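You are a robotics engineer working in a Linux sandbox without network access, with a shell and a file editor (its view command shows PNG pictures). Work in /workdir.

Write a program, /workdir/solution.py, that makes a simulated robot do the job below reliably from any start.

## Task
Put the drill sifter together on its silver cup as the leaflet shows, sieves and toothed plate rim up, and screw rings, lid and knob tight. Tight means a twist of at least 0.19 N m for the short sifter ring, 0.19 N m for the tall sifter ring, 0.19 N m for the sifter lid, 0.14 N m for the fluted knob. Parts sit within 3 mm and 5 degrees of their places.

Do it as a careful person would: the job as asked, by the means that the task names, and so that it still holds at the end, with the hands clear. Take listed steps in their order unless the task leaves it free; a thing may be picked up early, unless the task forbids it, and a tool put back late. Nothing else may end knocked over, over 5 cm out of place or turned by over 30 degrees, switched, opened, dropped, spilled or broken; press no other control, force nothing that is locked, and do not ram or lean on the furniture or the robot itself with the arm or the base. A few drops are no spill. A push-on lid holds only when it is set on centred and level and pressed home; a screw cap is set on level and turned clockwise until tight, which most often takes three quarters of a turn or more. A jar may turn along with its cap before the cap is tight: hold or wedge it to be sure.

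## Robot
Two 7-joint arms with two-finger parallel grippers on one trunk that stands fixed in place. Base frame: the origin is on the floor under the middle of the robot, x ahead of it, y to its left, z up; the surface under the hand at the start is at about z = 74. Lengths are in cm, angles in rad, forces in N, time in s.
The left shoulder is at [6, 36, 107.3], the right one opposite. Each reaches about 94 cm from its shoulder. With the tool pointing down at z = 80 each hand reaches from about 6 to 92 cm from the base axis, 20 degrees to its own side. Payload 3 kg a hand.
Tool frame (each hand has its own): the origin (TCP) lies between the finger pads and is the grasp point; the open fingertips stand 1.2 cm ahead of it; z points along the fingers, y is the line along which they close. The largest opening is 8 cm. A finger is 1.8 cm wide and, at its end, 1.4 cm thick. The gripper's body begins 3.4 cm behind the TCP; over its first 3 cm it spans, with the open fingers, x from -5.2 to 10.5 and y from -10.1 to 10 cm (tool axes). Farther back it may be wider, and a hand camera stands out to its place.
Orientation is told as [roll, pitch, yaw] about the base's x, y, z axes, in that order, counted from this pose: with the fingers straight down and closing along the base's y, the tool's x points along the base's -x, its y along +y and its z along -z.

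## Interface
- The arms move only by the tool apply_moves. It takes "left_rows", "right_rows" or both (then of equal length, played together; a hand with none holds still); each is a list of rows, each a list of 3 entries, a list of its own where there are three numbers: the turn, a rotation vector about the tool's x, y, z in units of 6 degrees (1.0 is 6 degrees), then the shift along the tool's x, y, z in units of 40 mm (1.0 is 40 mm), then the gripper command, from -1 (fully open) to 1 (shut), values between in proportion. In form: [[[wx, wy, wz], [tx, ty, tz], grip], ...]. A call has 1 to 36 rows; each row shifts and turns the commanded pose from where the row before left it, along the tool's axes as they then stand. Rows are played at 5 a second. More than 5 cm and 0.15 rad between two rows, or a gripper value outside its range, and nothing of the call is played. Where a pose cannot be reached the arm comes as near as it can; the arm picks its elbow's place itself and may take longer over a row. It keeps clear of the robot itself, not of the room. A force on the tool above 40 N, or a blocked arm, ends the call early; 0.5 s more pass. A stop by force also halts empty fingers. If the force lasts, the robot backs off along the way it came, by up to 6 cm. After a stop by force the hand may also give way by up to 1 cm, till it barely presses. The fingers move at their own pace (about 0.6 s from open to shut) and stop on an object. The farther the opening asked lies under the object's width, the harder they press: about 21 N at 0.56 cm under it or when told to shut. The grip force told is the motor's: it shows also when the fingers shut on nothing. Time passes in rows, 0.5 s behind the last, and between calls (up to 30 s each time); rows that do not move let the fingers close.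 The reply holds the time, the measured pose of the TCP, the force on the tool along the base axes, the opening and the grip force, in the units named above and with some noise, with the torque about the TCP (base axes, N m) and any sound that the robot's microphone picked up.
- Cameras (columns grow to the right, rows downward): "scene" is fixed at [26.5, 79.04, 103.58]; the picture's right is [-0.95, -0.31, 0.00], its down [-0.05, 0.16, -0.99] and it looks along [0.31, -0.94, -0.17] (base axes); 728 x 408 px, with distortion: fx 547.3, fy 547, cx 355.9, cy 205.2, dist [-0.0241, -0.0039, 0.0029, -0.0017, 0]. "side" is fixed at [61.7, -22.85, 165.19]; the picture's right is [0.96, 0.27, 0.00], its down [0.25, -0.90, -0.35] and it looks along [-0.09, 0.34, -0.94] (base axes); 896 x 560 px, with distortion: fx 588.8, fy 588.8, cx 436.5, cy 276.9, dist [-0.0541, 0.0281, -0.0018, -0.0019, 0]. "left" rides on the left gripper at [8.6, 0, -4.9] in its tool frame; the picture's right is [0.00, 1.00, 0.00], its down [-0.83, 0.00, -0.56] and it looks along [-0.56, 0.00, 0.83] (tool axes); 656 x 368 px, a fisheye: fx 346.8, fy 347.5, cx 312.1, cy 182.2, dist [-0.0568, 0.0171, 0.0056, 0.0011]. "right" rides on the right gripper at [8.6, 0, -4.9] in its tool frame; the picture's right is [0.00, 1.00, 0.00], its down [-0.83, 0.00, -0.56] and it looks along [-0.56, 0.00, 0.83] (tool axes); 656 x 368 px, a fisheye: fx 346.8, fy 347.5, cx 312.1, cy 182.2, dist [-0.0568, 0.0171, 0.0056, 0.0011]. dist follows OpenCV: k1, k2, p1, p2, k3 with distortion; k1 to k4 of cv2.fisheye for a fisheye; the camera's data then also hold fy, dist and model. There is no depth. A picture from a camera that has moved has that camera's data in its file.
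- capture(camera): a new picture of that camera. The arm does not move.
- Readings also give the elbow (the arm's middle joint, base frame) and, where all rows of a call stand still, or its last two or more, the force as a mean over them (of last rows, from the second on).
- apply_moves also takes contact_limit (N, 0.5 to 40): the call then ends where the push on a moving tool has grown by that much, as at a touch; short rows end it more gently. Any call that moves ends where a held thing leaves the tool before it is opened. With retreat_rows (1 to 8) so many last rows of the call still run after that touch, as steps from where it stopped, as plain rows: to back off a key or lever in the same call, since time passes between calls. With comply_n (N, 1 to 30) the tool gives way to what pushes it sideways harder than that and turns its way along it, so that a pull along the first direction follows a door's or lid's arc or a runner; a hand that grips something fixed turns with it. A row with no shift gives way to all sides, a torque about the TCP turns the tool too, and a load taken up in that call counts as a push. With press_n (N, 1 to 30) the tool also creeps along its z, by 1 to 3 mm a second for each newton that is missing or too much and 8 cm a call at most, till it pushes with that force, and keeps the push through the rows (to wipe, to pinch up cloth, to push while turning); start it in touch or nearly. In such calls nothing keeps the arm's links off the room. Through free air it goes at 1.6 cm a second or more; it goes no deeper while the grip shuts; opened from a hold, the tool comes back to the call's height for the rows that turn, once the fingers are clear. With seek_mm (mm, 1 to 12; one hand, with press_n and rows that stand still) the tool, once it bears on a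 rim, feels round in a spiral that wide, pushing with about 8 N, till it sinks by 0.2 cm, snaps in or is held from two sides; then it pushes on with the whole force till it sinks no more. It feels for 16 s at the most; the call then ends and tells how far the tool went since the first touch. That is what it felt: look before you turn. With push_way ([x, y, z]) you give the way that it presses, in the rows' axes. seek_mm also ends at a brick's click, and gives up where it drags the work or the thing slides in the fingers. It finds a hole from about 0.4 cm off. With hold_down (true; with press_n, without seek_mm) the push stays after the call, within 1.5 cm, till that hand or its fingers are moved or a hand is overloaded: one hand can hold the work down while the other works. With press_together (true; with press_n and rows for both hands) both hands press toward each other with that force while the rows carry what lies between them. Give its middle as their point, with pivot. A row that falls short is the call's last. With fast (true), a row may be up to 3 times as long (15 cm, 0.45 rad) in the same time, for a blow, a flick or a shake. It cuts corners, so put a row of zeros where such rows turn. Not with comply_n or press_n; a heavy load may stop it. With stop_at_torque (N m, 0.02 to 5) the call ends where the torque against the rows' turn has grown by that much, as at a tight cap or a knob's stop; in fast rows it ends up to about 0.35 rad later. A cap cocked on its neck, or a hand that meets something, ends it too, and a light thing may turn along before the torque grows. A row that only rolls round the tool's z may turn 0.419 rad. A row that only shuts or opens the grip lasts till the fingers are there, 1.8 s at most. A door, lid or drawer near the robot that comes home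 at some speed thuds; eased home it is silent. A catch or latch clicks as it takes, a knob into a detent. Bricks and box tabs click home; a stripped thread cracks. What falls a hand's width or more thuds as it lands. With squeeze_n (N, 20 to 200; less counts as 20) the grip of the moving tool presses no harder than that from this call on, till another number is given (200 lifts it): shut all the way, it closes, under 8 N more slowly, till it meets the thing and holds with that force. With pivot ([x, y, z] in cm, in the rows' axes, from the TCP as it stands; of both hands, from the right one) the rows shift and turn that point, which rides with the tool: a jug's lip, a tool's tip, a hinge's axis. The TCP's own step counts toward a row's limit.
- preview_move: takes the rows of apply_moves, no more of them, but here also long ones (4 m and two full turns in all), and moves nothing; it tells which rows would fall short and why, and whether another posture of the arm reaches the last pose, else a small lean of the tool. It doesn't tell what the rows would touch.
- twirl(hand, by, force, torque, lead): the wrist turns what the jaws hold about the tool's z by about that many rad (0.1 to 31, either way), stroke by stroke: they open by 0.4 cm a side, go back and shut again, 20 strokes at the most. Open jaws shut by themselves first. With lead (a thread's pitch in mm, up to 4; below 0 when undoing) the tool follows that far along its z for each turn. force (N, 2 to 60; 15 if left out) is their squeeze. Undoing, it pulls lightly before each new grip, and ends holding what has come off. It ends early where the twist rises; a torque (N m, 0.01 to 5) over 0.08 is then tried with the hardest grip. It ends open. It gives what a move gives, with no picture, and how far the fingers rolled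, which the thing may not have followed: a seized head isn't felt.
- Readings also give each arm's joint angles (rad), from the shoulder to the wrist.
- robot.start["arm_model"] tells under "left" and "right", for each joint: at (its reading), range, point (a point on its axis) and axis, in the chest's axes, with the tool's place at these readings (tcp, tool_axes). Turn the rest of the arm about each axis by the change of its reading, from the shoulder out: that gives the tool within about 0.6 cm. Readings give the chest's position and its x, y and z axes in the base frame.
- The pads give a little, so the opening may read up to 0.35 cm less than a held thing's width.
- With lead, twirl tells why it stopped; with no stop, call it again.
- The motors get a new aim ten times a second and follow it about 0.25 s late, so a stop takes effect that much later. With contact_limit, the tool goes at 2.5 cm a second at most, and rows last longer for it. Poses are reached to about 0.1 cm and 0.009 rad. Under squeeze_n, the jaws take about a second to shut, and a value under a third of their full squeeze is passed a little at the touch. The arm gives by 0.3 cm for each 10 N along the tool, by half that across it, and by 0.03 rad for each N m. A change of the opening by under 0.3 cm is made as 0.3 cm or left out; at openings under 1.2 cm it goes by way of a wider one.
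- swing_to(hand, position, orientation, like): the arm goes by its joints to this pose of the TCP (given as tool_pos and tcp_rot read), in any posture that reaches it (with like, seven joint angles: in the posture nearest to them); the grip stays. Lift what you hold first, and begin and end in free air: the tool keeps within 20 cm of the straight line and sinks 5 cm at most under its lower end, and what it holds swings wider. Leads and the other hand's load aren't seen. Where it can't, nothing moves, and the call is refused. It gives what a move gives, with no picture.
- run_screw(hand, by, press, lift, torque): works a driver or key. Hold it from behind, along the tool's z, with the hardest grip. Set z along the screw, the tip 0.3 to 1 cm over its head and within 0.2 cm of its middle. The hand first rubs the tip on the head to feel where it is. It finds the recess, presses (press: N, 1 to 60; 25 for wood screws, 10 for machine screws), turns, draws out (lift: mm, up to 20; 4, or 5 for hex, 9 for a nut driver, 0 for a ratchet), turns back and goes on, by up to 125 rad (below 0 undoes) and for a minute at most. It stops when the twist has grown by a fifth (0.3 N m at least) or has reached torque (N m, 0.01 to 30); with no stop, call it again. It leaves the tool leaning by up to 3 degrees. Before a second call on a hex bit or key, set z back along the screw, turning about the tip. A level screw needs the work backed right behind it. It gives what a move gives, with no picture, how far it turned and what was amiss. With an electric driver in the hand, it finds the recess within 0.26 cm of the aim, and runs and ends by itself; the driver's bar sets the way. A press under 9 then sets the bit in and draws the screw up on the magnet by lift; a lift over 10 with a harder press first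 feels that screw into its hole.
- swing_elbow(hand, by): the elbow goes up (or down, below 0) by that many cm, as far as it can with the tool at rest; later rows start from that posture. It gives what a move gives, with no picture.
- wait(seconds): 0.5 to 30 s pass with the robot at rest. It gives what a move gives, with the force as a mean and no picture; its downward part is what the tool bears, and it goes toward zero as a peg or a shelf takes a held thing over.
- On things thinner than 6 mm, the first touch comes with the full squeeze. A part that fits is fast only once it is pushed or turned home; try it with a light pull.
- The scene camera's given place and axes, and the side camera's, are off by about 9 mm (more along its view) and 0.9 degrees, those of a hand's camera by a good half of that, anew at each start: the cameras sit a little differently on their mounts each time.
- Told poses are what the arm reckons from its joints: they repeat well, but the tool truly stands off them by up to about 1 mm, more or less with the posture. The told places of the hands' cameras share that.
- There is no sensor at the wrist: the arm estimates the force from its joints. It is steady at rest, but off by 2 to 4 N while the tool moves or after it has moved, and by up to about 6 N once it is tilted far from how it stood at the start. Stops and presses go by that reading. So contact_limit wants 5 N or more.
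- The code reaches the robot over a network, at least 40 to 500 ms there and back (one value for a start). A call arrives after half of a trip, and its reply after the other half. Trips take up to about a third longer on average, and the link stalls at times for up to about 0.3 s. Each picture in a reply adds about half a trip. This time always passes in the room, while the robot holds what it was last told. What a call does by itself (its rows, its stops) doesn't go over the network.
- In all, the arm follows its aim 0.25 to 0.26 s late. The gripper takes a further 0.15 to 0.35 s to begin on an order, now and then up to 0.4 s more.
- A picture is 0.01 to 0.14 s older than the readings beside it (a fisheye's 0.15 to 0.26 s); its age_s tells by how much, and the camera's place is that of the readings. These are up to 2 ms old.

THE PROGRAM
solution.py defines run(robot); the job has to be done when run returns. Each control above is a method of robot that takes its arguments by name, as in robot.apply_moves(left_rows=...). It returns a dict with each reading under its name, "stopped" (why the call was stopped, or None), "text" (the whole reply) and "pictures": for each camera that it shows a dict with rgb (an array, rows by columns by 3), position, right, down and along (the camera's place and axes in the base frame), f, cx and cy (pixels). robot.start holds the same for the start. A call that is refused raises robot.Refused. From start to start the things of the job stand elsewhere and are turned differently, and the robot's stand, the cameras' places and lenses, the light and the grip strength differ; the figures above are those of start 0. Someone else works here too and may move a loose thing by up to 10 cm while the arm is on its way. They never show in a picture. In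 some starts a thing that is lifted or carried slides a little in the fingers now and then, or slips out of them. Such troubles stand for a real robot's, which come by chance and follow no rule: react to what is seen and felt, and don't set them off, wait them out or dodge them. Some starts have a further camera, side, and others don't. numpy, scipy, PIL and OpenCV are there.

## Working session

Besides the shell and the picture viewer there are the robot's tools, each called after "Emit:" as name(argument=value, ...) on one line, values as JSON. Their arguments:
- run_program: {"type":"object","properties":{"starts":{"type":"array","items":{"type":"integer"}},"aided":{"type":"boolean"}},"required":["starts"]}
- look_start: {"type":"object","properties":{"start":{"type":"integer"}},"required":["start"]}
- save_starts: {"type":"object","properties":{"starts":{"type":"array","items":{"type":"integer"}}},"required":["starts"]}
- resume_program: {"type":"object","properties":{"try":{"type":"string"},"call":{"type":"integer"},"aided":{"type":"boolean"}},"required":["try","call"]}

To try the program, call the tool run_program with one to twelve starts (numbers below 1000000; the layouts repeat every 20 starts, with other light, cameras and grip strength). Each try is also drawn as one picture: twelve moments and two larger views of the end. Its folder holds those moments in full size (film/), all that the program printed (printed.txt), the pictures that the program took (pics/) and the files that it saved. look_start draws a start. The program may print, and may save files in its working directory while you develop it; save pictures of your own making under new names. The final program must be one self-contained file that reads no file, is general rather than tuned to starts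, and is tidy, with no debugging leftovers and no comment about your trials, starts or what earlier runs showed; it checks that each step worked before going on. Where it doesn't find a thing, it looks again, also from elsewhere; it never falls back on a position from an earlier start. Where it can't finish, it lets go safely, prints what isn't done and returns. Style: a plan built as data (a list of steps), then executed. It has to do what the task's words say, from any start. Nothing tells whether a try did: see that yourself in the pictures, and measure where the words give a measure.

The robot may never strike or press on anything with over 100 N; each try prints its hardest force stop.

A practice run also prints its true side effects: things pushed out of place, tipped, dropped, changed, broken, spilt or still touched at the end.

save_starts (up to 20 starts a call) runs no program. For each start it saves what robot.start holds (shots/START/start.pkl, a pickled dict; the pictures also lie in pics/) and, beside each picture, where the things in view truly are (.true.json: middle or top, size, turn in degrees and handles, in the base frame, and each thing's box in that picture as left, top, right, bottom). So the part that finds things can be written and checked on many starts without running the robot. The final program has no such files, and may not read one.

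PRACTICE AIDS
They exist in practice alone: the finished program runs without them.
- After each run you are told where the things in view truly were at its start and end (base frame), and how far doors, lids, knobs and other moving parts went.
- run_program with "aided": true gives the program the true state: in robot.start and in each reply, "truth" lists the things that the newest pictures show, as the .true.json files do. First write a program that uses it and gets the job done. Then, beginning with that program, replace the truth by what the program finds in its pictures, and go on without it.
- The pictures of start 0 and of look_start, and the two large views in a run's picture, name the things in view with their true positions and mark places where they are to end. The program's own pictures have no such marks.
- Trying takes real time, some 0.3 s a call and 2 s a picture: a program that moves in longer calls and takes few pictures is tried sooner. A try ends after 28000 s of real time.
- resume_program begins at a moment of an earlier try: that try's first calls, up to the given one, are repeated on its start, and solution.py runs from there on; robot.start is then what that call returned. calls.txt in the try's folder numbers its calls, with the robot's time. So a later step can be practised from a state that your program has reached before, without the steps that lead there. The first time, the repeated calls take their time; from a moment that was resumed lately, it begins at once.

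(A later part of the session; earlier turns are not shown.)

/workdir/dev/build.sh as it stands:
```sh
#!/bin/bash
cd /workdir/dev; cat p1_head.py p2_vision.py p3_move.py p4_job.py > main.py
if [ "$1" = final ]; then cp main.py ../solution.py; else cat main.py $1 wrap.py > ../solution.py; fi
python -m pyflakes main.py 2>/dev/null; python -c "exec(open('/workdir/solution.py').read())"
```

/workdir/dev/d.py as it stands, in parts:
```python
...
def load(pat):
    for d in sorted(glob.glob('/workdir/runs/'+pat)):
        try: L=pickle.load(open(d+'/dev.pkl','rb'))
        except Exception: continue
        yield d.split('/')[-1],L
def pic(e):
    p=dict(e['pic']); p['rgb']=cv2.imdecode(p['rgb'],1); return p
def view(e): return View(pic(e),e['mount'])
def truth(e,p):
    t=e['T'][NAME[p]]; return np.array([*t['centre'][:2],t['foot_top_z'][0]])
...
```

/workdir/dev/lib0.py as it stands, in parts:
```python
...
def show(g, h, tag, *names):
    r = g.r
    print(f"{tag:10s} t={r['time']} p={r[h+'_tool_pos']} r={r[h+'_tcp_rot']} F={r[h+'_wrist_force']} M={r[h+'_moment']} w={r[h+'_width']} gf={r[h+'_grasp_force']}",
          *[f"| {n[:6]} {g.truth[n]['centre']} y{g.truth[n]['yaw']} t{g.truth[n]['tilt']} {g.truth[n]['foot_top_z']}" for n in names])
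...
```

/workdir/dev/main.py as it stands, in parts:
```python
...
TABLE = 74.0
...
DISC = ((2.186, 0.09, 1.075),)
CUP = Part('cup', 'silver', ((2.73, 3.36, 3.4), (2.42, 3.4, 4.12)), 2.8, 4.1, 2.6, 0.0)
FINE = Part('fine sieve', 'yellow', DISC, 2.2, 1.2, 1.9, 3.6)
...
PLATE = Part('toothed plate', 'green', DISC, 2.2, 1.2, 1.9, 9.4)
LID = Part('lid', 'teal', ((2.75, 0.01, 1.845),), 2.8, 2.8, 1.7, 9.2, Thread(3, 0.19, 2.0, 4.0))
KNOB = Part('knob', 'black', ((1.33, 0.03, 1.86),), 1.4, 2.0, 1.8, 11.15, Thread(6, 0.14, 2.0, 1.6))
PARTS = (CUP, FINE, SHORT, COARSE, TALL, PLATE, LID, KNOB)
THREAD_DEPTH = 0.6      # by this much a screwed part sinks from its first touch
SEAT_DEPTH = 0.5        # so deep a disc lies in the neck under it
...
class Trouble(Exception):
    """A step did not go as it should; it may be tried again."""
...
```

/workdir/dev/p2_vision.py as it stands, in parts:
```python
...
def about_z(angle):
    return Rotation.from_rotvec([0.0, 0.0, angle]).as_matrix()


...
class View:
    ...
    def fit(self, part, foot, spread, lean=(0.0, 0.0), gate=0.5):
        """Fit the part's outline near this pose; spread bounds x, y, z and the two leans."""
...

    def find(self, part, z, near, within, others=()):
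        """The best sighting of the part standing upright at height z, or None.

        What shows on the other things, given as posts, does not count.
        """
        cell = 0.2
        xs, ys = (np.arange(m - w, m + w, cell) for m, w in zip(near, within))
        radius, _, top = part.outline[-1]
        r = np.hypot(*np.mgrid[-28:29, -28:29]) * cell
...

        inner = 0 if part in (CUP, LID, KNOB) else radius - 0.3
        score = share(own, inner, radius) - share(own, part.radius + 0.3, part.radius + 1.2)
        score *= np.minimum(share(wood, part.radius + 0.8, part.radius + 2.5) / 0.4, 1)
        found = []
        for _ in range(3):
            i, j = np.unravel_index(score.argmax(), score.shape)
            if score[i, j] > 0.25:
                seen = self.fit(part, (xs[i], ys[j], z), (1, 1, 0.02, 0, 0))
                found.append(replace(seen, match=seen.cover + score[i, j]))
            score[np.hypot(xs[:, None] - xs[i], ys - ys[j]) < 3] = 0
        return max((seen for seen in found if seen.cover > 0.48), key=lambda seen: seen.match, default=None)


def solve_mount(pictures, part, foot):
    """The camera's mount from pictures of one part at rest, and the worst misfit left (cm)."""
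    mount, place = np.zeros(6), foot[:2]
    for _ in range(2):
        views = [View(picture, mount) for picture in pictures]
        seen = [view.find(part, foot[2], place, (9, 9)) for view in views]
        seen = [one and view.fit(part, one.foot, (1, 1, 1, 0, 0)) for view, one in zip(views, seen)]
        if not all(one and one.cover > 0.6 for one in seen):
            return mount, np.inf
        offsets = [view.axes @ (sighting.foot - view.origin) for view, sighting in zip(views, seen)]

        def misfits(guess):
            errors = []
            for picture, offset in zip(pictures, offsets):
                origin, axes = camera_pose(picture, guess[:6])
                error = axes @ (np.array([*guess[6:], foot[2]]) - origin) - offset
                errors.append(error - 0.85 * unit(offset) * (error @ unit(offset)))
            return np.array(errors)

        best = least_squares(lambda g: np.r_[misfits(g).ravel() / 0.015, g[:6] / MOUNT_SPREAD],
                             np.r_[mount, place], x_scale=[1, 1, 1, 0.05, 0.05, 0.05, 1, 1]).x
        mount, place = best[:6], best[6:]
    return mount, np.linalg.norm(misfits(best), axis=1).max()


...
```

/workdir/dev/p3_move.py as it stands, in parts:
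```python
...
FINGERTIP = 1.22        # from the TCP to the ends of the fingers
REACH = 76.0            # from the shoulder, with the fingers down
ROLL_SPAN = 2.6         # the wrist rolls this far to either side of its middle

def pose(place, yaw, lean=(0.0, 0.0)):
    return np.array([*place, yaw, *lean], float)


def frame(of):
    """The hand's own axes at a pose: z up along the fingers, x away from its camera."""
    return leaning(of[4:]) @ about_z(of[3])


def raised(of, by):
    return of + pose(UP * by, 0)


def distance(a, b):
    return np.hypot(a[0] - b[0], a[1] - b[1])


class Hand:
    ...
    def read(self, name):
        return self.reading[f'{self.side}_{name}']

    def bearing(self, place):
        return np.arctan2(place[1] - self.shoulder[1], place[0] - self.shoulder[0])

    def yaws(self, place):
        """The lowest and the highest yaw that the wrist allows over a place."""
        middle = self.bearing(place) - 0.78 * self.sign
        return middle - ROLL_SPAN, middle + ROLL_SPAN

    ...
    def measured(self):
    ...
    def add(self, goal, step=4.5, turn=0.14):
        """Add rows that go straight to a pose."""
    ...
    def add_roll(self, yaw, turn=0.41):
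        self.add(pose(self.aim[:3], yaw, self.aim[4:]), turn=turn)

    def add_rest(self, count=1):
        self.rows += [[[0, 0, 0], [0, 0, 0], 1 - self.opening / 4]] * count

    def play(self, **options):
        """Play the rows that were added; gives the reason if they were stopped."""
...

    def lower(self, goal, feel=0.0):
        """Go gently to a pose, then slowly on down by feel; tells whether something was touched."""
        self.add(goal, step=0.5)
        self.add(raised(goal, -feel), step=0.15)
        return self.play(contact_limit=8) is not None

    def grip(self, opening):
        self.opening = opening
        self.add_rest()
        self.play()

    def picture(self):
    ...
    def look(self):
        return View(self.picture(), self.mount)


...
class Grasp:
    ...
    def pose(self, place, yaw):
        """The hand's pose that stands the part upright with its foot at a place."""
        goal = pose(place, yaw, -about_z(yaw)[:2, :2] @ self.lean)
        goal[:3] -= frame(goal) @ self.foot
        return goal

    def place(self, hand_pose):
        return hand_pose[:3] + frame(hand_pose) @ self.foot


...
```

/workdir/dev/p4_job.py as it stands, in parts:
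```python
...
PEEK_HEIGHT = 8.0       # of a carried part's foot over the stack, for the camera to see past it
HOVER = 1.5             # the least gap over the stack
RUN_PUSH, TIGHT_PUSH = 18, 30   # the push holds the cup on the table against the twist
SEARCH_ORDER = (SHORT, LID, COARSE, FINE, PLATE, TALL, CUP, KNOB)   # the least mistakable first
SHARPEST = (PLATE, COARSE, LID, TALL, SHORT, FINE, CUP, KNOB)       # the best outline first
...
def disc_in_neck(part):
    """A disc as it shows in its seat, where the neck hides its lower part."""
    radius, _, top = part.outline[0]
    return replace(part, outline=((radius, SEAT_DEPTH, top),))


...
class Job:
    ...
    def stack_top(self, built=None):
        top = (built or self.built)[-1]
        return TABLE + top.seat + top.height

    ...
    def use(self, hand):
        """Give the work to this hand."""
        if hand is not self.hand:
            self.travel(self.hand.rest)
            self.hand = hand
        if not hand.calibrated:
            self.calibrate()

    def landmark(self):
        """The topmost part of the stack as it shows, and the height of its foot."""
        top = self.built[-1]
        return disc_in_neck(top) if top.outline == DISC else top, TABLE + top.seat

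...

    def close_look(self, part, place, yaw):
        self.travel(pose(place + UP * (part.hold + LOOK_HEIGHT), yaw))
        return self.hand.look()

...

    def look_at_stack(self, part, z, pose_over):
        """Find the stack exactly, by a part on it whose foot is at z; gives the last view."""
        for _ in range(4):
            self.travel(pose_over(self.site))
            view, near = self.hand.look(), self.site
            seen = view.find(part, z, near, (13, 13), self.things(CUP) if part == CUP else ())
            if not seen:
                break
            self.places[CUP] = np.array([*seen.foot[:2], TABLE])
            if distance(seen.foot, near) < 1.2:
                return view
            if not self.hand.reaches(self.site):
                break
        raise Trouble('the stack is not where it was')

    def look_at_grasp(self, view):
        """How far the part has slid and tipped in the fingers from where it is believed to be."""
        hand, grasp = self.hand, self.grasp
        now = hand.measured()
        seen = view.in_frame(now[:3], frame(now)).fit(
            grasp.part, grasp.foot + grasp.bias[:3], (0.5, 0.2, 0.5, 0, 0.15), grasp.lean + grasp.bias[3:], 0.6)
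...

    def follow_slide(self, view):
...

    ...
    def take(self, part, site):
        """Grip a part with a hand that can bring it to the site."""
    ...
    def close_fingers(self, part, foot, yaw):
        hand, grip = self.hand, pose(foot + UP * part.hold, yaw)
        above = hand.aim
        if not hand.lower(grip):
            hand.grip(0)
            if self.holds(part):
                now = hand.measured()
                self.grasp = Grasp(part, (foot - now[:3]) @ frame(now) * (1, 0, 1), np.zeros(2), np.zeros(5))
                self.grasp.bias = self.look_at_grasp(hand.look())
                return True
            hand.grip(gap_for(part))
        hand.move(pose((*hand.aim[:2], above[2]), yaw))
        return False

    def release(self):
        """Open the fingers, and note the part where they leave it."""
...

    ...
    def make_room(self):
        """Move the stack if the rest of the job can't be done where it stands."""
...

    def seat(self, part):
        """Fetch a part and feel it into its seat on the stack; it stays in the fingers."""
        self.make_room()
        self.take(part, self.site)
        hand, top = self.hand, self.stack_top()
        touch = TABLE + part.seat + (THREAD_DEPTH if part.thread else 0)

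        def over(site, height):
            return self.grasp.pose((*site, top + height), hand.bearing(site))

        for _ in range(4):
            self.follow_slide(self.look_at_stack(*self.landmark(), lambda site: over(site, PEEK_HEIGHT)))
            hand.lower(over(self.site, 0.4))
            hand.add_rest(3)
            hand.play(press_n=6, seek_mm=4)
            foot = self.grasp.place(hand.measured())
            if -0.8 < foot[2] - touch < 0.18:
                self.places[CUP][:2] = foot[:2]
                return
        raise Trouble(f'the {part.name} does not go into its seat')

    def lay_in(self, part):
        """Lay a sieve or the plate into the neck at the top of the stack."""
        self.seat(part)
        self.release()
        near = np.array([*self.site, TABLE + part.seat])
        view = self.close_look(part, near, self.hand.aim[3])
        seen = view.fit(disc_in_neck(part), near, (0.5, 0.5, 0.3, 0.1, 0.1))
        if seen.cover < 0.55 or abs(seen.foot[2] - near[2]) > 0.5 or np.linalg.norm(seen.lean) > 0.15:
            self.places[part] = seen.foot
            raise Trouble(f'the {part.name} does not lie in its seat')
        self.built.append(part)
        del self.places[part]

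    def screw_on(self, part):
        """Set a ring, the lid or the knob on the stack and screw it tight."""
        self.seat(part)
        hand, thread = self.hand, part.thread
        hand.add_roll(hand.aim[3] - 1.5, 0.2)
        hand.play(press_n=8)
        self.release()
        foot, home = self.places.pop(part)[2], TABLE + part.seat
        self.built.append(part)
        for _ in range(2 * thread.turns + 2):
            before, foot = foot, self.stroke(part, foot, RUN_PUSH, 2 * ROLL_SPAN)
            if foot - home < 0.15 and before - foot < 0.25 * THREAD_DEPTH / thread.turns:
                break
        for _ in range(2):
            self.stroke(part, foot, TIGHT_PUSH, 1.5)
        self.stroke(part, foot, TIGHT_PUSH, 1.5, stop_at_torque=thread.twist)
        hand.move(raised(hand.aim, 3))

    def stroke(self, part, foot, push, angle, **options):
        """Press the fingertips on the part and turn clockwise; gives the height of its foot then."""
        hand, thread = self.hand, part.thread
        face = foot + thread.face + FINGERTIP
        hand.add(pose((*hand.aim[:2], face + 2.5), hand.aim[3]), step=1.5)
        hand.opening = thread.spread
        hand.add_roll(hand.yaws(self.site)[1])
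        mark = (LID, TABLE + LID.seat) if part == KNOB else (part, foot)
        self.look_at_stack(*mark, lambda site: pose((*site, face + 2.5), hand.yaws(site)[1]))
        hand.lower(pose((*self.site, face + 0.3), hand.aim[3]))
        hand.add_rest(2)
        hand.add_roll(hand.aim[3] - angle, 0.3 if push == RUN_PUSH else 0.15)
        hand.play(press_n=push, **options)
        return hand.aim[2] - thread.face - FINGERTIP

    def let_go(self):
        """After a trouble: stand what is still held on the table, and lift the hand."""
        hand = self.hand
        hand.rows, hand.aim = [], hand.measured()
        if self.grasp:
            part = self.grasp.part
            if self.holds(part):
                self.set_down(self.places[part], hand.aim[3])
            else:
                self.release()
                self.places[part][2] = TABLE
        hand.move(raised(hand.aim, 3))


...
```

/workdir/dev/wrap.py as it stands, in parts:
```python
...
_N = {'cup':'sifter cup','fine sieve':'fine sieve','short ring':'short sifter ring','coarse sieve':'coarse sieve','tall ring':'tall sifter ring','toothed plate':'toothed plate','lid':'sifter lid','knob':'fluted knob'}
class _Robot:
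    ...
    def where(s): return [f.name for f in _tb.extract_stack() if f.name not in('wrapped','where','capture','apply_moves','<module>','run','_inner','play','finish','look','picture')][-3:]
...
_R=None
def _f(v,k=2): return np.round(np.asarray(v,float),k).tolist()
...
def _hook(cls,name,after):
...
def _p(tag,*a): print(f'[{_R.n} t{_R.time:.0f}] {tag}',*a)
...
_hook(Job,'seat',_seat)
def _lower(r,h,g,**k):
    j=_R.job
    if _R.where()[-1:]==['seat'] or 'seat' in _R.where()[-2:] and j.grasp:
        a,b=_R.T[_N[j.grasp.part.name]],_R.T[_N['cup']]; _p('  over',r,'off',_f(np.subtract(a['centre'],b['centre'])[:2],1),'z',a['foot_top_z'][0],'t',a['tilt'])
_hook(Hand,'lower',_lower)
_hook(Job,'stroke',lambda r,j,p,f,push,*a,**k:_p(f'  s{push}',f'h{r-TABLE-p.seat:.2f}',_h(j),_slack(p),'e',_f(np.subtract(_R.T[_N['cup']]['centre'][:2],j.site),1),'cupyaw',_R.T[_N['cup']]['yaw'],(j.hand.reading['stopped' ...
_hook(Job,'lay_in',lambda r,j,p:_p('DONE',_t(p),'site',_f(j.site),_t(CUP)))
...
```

View /workdir/view/a.png

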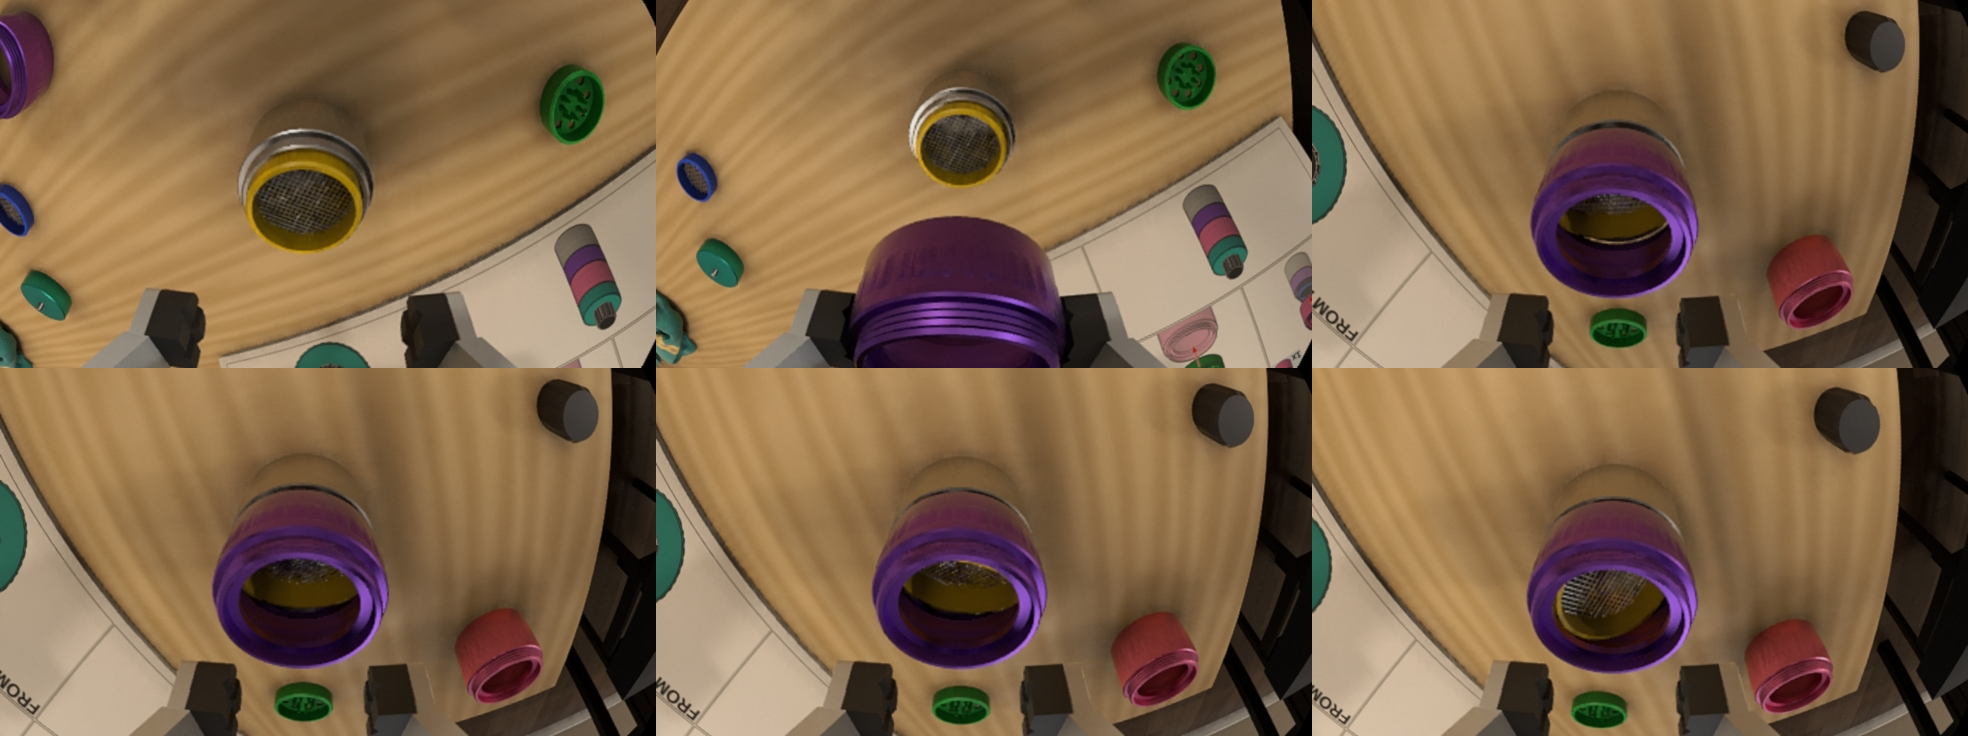

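```bash
cd /workdir/dev; python - <<'E'
s=open('p2_vision.py').read()
s=s.replace("def find(self, part, z, near, within, others=()):","def find(self, part, z, near, within, others=(), z_spread=0.02):")
s=s.replace("seen = self.fit(part, (xs[i], ys[j], z), (1, 1, 0.02, 0, 0))","seen = self.fit(part, (xs[i], ys[j], z), (1, 1, z_spread, 0, 0))")
s=s.replace('''        seen = [view.find(part, foot[2], place, (9, 9)) for view in views]
        seen = [one and view.fit(part, one.foot, (1, 1, 1, 0, 0)) for view, one in zip(views, seen)]
''','''        seen = [view.find(part, foot[2], place, (9, 9), z_spread=1.0) for view in views]
''')
open('p2_vision.py','w').write(s)
s=open('p3_move.py').read()
s=s.replace('''    def grip(self, opening):''','''    def press(self, push, **options):
        """Play the rows that were added while pushing down; gives the height of the TCP after them."""
        aim = self.aim
        if not self.play(press_n=push, **options):
            self.aim = pose((*aim[:2], self.aim[2] - push * GIVE), aim[3], aim[4:])
        return self.read('tool_pos')[2]

    def grip(self, opening):''').replace("ROLL_SPAN = 2.6 ","GIVE = 0.045            # cm by which the arm gives for each N of push\nROLL_SPAN = 2.6 ")
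s=s.replace('''        self.opening = opening
        self.add_rest()
        self.play()
''','''        aim, self.opening = self.aim, opening
        self.add_rest()
        if not self.play():
            self.aim = aim
''')
s=s.replace('''    def lower(self, goal, feel=0.0):''','''    def lift(self, z):
        """Go straight up to a height, from wherever a push has left the hand."""
        self.add(pose((*self.aim[:2], z), self.aim[3], self.aim[4:]), step=1.5)

    def lower(self, goal, feel=0.0, limit=8):''').replace("return self.play(contact_limit=8) is not None","return self.play(contact_limit=limit) is not None")
open('p3_move.py','w').write(s)

s=open('p4_job.py').read()
a=s.index("    def seat(self"); b=s.index("    def lay_in(self")
s=s[:a]+'''    def seat(self, part):
        """Fetch a part and feel it into its seat on the stack; it stays in the fingers."""
        self.make_room()
        self.take(part, self.site)
        hand, top = self.hand, self.stack_top()
        touch = TABLE + part.seat + (THREAD_DEPTH if part.thread else 0)

        def over(site, height):
            return self.grasp.pose((*site, top + height), hand.bearing(self.site))

        def seated():
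            return self.grasp.place(hand.measured())[2] - touch < (0.14 if part == KNOB else 0.22)

        for _ in range(3):
            self.follow_slide(self.look_at_stack(*self.landmark(), lambda site: over(site, PEEK_HEIGHT)))
            hand.lower(over(self.site, HOVER))
            hand.look()
            for offset in PECKS:
                site = self.site + about_z(hand.bearing(self.site))[:2, :2] @ offset
                hand.add(over(site, 0.5), step=0.5)
                hand.lower(over(site, 0.2), feel=top + 0.2 - touch + 0.5, limit=6)
                if not seated() and (part.outline == DISC or part == KNOB):
                    hand.add_rest(3)
                    hand.play(press_n=6, seek_mm=4)
                if seated():
                    self.places[CUP][:2] = self.grasp.place(hand.measured())[:2]
                    return
                hand.lift(over(site, 0.5)[2])
                if part.outline == DISC or part == KNOB:
                    break
        raise Trouble(f'the {part.name} does not go into its seat')

'''+s[b:]
a=s.index("    def screw_on(self"); b=s.index("    def let_go(self")
s=s[:a]+'''    def screw_on(self, part):
        """Set a ring, the lid or the knob on the stack and screw it tight."""
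        self.seat(part)
        hand, thread = self.hand, part.thread
        hand.add_roll(hand.aim[3] - 1.5, 0.2)
        hand.press(8)
        self.release()
        foot, home = self.places.pop(part)[2], TABLE + part.seat
        self.built.append(part)
        sink = THREAD_DEPTH / thread.turns * ROLL_SPAN / np.pi
        for count in range(1, 2 * thread.turns + 3):
            before, foot = foot, self.stroke(part, foot, RUN_PUSH if count == 1 else TIGHT_PUSH, 2 * ROLL_SPAN)
            if count == 2:
                foot = self.stroke(part, foot, TIGHT_PUSH, 1.0, stop_at_torque=0.15)
            if count * sink > THREAD_DEPTH + 0.05 and before - foot < 0.3 * sink:
                break
        self.stroke(part, foot, TIGHT_PUSH, 1.0, stop_at_torque=0.15)
        hand.lift(foot + thread.face + FINGERTIP + 3)
        hand.play()
        if foot - home > 0.2:
            raise Trouble(f'the {part.name} does not go down')

    def stroke(self, part, foot, push, angle, **options):
        """Press the fingertips on the part and turn clockwise; gives the height of its foot then."""
        hand, thread = self.hand, part.thread
        face = foot + thread.face + FINGERTIP
        hand.lift(face + 2.5)
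        hand.opening = thread.spread
        hand.add_roll(hand.yaws(self.site)[1])
        hand.play()
        mark = (LID, TABLE + LID.seat) if part == KNOB else (part, foot)
        self.look_at_stack(*mark, lambda site: pose((*site, face + 2.5), hand.yaws(site)[1]))
        hand.add(pose((*self.site, face + 0.5), hand.aim[3]), step=0.5)
        hand.add(raised(hand.aim, -0.5 - 0.02 * push), step=0.3)
        aim = hand.aim
        if not hand.play(contact_limit=push):
            hand.aim = aim
        hand.add_rest(2)
        hand.add_roll(hand.aim[3] - angle, 0.3 if angle > 2 else 0.1)
        return hand.press(push, **options) - thread.face - FINGERTIP

'''+s[b:]
s=s.replace("RUN_PUSH, TIGHT_PUSH = 18, 30 ","RUN_PUSH, TIGHT_PUSH = 16, 29 ")
s=s.replace("SEARCH_ORDER =","PECKS = [(0, 0), (0.17, 0), (-0.17, 0), (0, 0.17), (0, -0.17)]\nSEARCH_ORDER =")
s=s.replace("self.grasp.bias = self.look_at_grasp(hand.look())\n","self.grasp.bias = self.look_at_grasp(hand.look())\n                if part != CUP:\n                    self.grasp.foot[1], self.grasp.bias[1] = self.grasp.bias[1], 0\n")
s=s.replace("return replace(part, outline=((radius, SEAT_DEPTH, top),))","return replace(part, outline=((radius, 0.25, top),))")
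open('p4_job.py','w').write(s)
s=open('wrap.py').read()
a=s.index("def _lower("); b=s.index("_hook(Hand,'lower'")
s=s[:a]+'''def _lower(r,h,g,**k):
    j=_R.job
    if 'seat' in _R.where()[-2:] and j.grasp:
        a,b=_R.T[_N[j.grasp.part.name]],_R.T[_N['cup']]; d=np.subtract(a['centre'],b['centre'])@frame(h.aim)
        if k: _p('  peck',r,'off',_f(d[:2],1),'z',a['foot_top_z'][0],'t',a['tilt'],b['tilt'],'est',round(j.grasp.place(h.measured())[2],2))
'''+s[b:]
s=s.replace("(j.hand.reading['stopped'] or '')[:60]","k and 'CHECK' or '',(j.hand.reading['stopped'] or '')[:18]")
open('wrap.py','w').write(s)
E
./build.sh; cat > u5.py <<'E'
from d import *
for n,L in load('022_start[02]*'):
    pics=[e for e in L if e['kind']=='pic' and e['at'][-1]=='calibrate'][:5]
    print(n,solve_mount([pic(e) for e in pics],PLATE,truth(pics[0],PLATE)))
for n,L in load('02[02]_*'):
    out=[]
    for e in L:
        if e['kind']!='pic': continue
        if e['at'][-2:]==['take','close_look'] and e['built']:
            v=view(e); p=min(PARTS[1:],key=lambda p:distance(truth(e,p),e['tool'])); t=truth(e,p)
            if distance(t,e['tool'])<2: out.append(f"{p.name[:4]}{np.round(((v.find(p,t[2],t[:2],(9,9)).foot-t)@frame(e['tool']))[:2],2)}")
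        if e['at'][-2:]==['lay_in','close_look'] or e['at'][-2:]==['seat','look_at_stack'] and len(e['built'])==2:
            p=FINE; t=truth(e,p); v=view(e)
            if len(e['built'])<3: out.append(e['at'][-1][:5]+str([float(np.round(((v.fit(replace(p,outline=((2.186,lo,1.075),)),t,(1,1,.02,0,0)).foot-t)@frame(e['tool']))[0],2)) for lo in (.5,.25,.1)]))
    print(n,*out)
E
python u5.py
```

```text
022_start0 (array([ 0.03682626,  0.02382033,  1.13242257, -0.0018713 ,  0.00514739,
        0.00169628]), np.float64(0.007044976516646055))
022_start24 (array([ 0.34990232,  0.2492732 , -1.37911502,  0.00436974,  0.00919997,
        0.00331651]), np.float64(0.012264378672202801))
020_start0
020_start1 fine[0.04 0.16] close[0.04, 0.08, 0.1] shor[0.05 0.08]
020_start24 fine[-0.05  0.07] close[-0.21, -0.11, -0.04] shor[-0.11  0.06]
020_start3
020_start5 fine[-0.17 -0.13] close[-0.32, -0.29, -0.22] shor[-0.16 -0.22] coar[-0.18 -0.19]
020_start7 fine[ 0.16 -0.23] close[0.08, 0.07, 0.1]
022_start0
022_start1 fine[0.02 0.15] close[0.04, 0.02, 0.07] shor[0.06 0.11] look_[-0.0, -0.0, -0.0]
022_start24
022_start3 fine[-0.01 -0.1 ] close[-0.23, -0.09, -0.02] shor[-0.19 -0.06] look_[-0.24, -0.25, -0.23]
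022_start34 fine[0.02 0.07] close[-0.16, -0.1, -0.04] shor[-0.05  0.07] look_[0.01, -0.02, -0.03]
022_start36
022_start5 fine[-0.13 -0.14] close[-0.23, -0.23, -0.17] shor[-0.15 -0.21] look_[-0.34, -0.29, -0.25]
022_start7 fine[ 0.15 -0.21] close[-0.04, 0.09, 0.16] shor[ 0.14 -0.11] look_[0.08, 0.1, 0.12]
```

```bash
cd /workdir/dev; sed -i 's/outline=((radius, 0.25, top),)/outline=((radius, 0.1 if part == FINE else 0.35, top),)/' p4_job.py; ./build.sh; cat > show.sh <<'E'
#!/bin/bash
# show.sh RUN [regex to drop]
for d in /workdir/runs/$1*; do echo "== ${d##*_}"; grep -v "survey\| cal \|${2:-zzzz}" $d/dev.txt | cut -c1-${W:-170} | head -${N:-200}; done
E
chmod +x show.sh
```

```text
(no output)
```

Emit:
run_program(starts=[0,1,5,7,24,34], aided=true)

```text
start 0: the program ran to its end; ended at 705 s after 292 calls; force stops 0; side effects: none; picture: runs/023_start0/film.png
truly, at the start (base frame, cm): sifter cup middle [65.1, 24.3, 76.0], turned -107.0 degrees; fine sieve middle [63.7, -18.4, 74.6], turned -90.0 degrees; coarse sieve middle [64.5, -6.3, 74.6], turned 76.0 degrees; toothed plate middle [63.6, 5.4, 74.6], turned -98.0 degrees; short sifter ring middle [52.1, 16.4, 75.5], turned -169.0 degrees; tall sifter ring middle [55.0, -3.3, 76.0], turned 52.0 degrees; sifter lid middle [53.0, -12.9, 75.4], turned -62.0 degrees; fluted knob middle [45.1, 22.2, 75.0], turned 129.0 degrees; leaflet middle [81.9, 1.8, 87.3], turned -90.0 degrees
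truly, at the end (base frame, cm): sifter cup middle [54.2, 14.9, 76.0], turned -27.0 degrees; fine sieve middle [54.2, 14.9, 78.2], turned -1.0 degrees; coarse sieve middle [54.2, 14.9, 80.6], turned -19.0 degrees; toothed plate middle [54.2, 14.9, 84.0], turned 92.0 degrees; short sifter ring middle [54.2, 14.9, 79.0], turned -53.0 degrees; tall sifter ring middle [54.2, 14.9, 81.9], turned -65.0 degrees; sifter lid middle [54.2, 14.9, 84.6], turned 111.0 degrees; fluted knob middle [54.2, 14.9, 86.1], turned -161.0 degrees; teal t-shirt middle [57.6, -61.0, 76.4], its own corners (two of the hem, then the upper outer ends) [[56.9, -58.0, 74.1], [55.7, -60.2, 74.1], [59.9, -65.9, 74.1], [49.6, -59.4, 74.7]], the middle of its top edge [63.7, -60.9, 75.0], 23% lying open
END shor+6 tall+7 lid+6 knob-1 ['cup', 'fine ', 'short', 'coars', 'tall ', 'tooth', 'lid', 'knob']

start 1: the program ran to its end; ended at 168 s after 96 calls; force stops 0; side effects: none; picture: runs/023_start1/film.png
truly, at the start (base frame, cm): sifter cup middle [53.7, 4.1, 76.0], turned -106.0 degrees; fine sieve middle [51.0, -24.5, 74.6], turned -57.0 degrees; coarse sieve middle [45.9, 10.3, 74.6], turned -174.0 degrees; toothed plate middle [35.6, 18.6, 74.6], turned 25.0 degrees; short sifter ring middle [50.8, -4.9, 75.5], turned -179.0 degrees; tall sifter ring middle [50.1, 20.4, 76.0], turned -79.0 degrees; sifter lid middle [32.8, -28.0, 75.4], turned 25.0 degrees; fluted knob middle [39.8, -1.7, 75.0], turned -82.0 degrees; leaflet middle [70.4, -1.9, 87.3], turned -92.0 degrees; teal t-shirt middle [47.6, -61.0, 76.4], its own corners (two of the hem, then the upper outer ends) [[46.9, -58.0, 74.1], [45.7, -60.2, 74.1], [49.9, -65.9, 74.1], [39.6, -59.4, 74.7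]], the middle of its top edge [53.7, -60.9, 75.0], 23% lying open
truly, at the end (base frame, cm): sifter cup middle [42.5, -15.4, 76.0], turned 12.0 degrees; fine sieve middle [42.6, -15.4, 78.6], turned -172.0 degrees; coarse sieve middle [45.9, 10.3, 74.6], turned -174.0 degrees; toothed plate middle [35.6, 18.6, 74.6], turned 25.0 degrees; short sifter ring middle [42.5, -15.4, 79.2], turned -61.0 degrees; tall sifter ring middle [50.1, 20.4, 76.0], turned -79.0 degrees; sifter lid middle [32.8, -28.0, 75.4], turned 25.0 degrees; fluted knob middle [39.8, -1.7, 75.0], turned -82.0 degrees; leaflet middle [70.4, -1.9, 87.3], turned -92.0 degrees
END shor-19 ['cup', 'fine ', 'short']

start 5: the program ran to its end; ended at 535 s after 272 calls; force stops 0; side effects: none; picture: runs/023_start5/film.png
truly, at the start (base frame, cm): sifter cup middle [53.9, 5.6, 76.0], turned 112.0 degrees; fine sieve middle [53.3, -3.4, 74.6], turned 117.0 degrees; coarse sieve middle [45.0, -16.4, 74.6], turned 63.0 degrees; toothed plate middle [58.4, 19.6, 74.6], turned -140.0 degrees; short sifter ring middle [39.5, -4.8, 75.5], turned 74.0 degrees; tall sifter ring middle [44.0, 17.9, 76.0], turned -143.0 degrees; sifter lid middle [52.5, -24.3, 75.4], turned 173.0 degrees; fluted knob middle [39.5, 2.7, 75.0], turned -51.0 degrees; leaflet middle [76.3, 8.0, 87.3], turned -88.0 degrees; teal t-shirt middle [52.6, -61.0, 76.4], its own corners (two of the hem, then the upper outer ends) [[51.9, -58.0, 74.1], [50.7, -60.2, 74.1], [54.9, -65.9, 74.1], [44.6, -59.4, 74.7]], the middle of its top edge [58.7, -60.9, 75.0], 23% lying open
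truly, at the end (base frame, cm): sifter cup middle [63.0, 8.5, 76.0], turned 100.0 degrees; fine sieve middle [63.0, 8.5, 78.2], turned 114.0 degrees; coarse sieve middle [63.1, 8.5, 80.6], turned -33.0 degrees; toothed plate middle [63.0, 8.5, 84.0], turned 13.0 degrees; short sifter ring middle [63.0, 8.5, 79.0], turned 75.0 degrees; tall sifter ring middle [63.0, 8.5, 81.9], turned 118.0 degrees; sifter lid middle [63.0, 8.5, 84.6], turned -8.0 degrees; fluted knob middle [63.0, 8.5, 86.1], turned 28.0 degrees; teal t-shirt middle [52.6, -61.0, 76.4], its own corners (two of the hem, then the upper outer ends) [[51.9, -58.0, 74.1], [50.7, -60.2, 74.1], [54.9, -65.9, 74.1], [44.6, -59.4, 74.7]], the middle of its top edge [58.7, -60.9, 75.0], 23% lying open
END shor+7 tall+6 lid+7 knob-1 ['cup', 'fine ', 'short', 'coars', 'tall ', 'tooth', 'lid', 'knob']

start 7: the program ran to its end; ended at 574 s after 288 calls; force stops 1, the hardest at 40 N; side effects: none; picture: runs/023_start7/film.png
truly, at the start (base frame, cm): sifter cup middle [43.2, 5.5, 76.0], turned -27.0 degrees; fine sieve middle [49.7, -15.0, 74.6], turned -122.0 degrees; coarse sieve middle [54.8, 22.4, 74.6], turned 100.0 degrees; toothed plate middle [55.4, 30.7, 74.6], turned -135.0 degrees; short sifter ring middle [44.0, 22.7, 75.5], turned 15.0 degrees; tall sifter ring middle [60.7, 14.4, 76.0], turned -10.0 degrees; sifter lid middle [46.9, -5.1, 75.4], turned 21.0 degrees; fluted knob middle [61.1, 5.3, 75.0], turned 69.0 degrees; leaflet middle [77.0, 5.0, 87.3], turned -93.0 degrees
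truly, at the end (base frame, cm): sifter cup middle [46.2, 6.6, 76.0], turned -99.0 degrees; fine sieve middle [46.2, 6.7, 78.2], turned 170.0 degrees; coarse sieve middle [46.2, 6.6, 80.6], turned -98.0 degrees; toothed plate middle [46.2, 6.6, 84.0], turned 153.0 degrees; short sifter ring middle [46.2, 6.6, 79.0], turned -48.0 degrees; tall sifter ring middle [46.2, 6.6, 81.9], turned 106.0 degrees; sifter lid middle [46.2, 6.6, 84.6], turned -76.0 degrees; fluted knob middle [46.2, 6.6, 86.1], turned -59.0 degrees; teal t-shirt middle [52.6, -51.0, 76.4], its own corners (two of the hem, then the upper outer ends) [[51.9, -48.0, 74.1], [50.7, -50.2, 74.1], [55.0, -55.9, 74.1], [44.6, -49.3, 74.7]], the middle of its top edge [58.7, -50.9, 75.0], 23% lying open
END shor+7 tall+5 lid+8 knob+12 ['cup', 'fine ', 'short', 'coars', 'tall ', 'tooth', 'lid', 'knob']

start 24: the program ran to its end; ended at 242 s after 101 calls; force stops 1, the hardest at 40 N; side effects: sifter coarse is still touched; picture: runs/023_start24/film.png
truly, at the start (base frame, cm): sifter cup middle [53.1, -18.4, 76.0], turned -111.0 degrees; fine sieve middle [52.6, 13.6, 74.6], turned 153.0 degrees; coarse sieve middle [66.8, 16.8, 74.6], turned -126.0 degrees; toothed plate middle [67.2, 6.5, 74.6], turned -106.0 degrees; short sifter ring middle [52.4, -4.4, 75.5], turned 83.0 degrees; tall sifter ring middle [66.2, 25.4, 76.0], turned 60.0 degrees; sifter lid middle [62.1, -8.8, 75.4], turned 5.0 degrees; fluted knob middle [59.0, 8.2, 75.0], turned 75.0 degrees; leaflet middle [85.1, 6.2, 87.3], turned -91.0 degrees; teal t-shirt middle [62.6, -61.0, 76.4], its own corners (two of the hem, then the upper outer ends) [[61.9, -58.0, 74.1], [60.7, -60.2, 74.1], [65.0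, -65.9, 74.1], [54.6, -59.3, 74.7]], the middle of its top edge [68.7, -60.9, 75.0], 23% lying open
truly, at the end (base frame, cm): sifter cup middle [66.7, 15.5, 76.0], turned 32.0 degrees; fine sieve middle [66.9, 15.4, 78.6], turned -5.0 degrees; coarse sieve middle [66.7, 15.4, 81.1], turned -135.0 degrees; toothed plate middle [68.9, 7.2, 74.6], turned -122.0 degrees; short sifter ring middle [66.7, 15.5, 79.1], turned -180.0 degrees; tall sifter ring middle [66.2, 25.4, 76.0], turned 60.0 degrees; sifter lid middle [63.8, -8.0, 75.4], turned -8.0 degrees; fluted knob middle [59.0, 8.2, 75.0], turned 75.0 degrees; leaflet middle [85.1, 6.2, 87.3], turned -91.0 degrees; teal t-shirt middle [62.6, -61.0, 76.4], its own corners (two of the hem, then the upper outer ends) [[61.9, -58.0, 74.1], [60.7, -60.2, 74.1], [65.0, -65.9, 74.1], [54.6, -59.3, 74.7]], the middle of its top edge [68.7, -60.9, 75.0], 23% lying open
END shor-47 ['cup', 'fine ', 'short']

start 34: the program ran to its end; ended at 541 s after 279 calls; force stops 0; side effects: none; picture: runs/023_start34/film.png
truly, at the start (base frame, cm): sifter cup middle [55.4, 17.1, 76.0], turned -91.0 degrees; fine sieve middle [50.9, -3.9, 74.6], turned 76.0 degrees; coarse sieve middle [65.4, -6.4, 74.6], turned 169.0 degrees; toothed plate middle [53.8, 25.7, 74.6], turned 106.0 degrees; short sifter ring middle [61.8, 2.5, 75.5], turned -74.0 degrees; tall sifter ring middle [72.7, 22.8, 76.0], turned 27.0 degrees; sifter lid middle [59.4, -15.2, 75.4], turned 70.0 degrees; fluted knob middle [73.1, 8.2, 75.0], turned 71.0 degrees; leaflet middle [88.0, 6.6, 87.3], turned -90.0 degrees
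truly, at the end (base frame, cm): sifter cup middle [55.7, 11.6, 76.0], turned 63.0 degrees; fine sieve middle [55.7, 11.6, 78.2], turned -138.0 degrees; coarse sieve middle [55.7, 11.7, 80.6], turned 177.0 degrees; toothed plate middle [55.7, 11.6, 84.0], turned -9.0 degrees; short sifter ring middle [55.7, 11.6, 79.0], turned 68.0 degrees; tall sifter ring middle [55.7, 11.6, 81.9], turned 0.0 degrees; sifter lid middle [55.7, 11.6, 84.6], turned -36.0 degrees; fluted knob middle [55.7, 11.6, 86.2], turned -159.0 degrees; teal t-shirt middle [62.6, -56.0, 76.4], its own corners (two of the hem, then the upper outer ends) [[61.9, -53.0, 74.1], [60.7, -55.2, 74.1], [64.9, -60.9, 74.1], [54.6, -54.4, 74.7]], the middle of its top edge [68.7, -55.9, 75.0], 23% lying open
END shor+7 tall+9 lid+8 knob+23 ['cup', 'fine ', 'short', 'coars', 'tall ', 'tooth', 'lid', 'knob']
```

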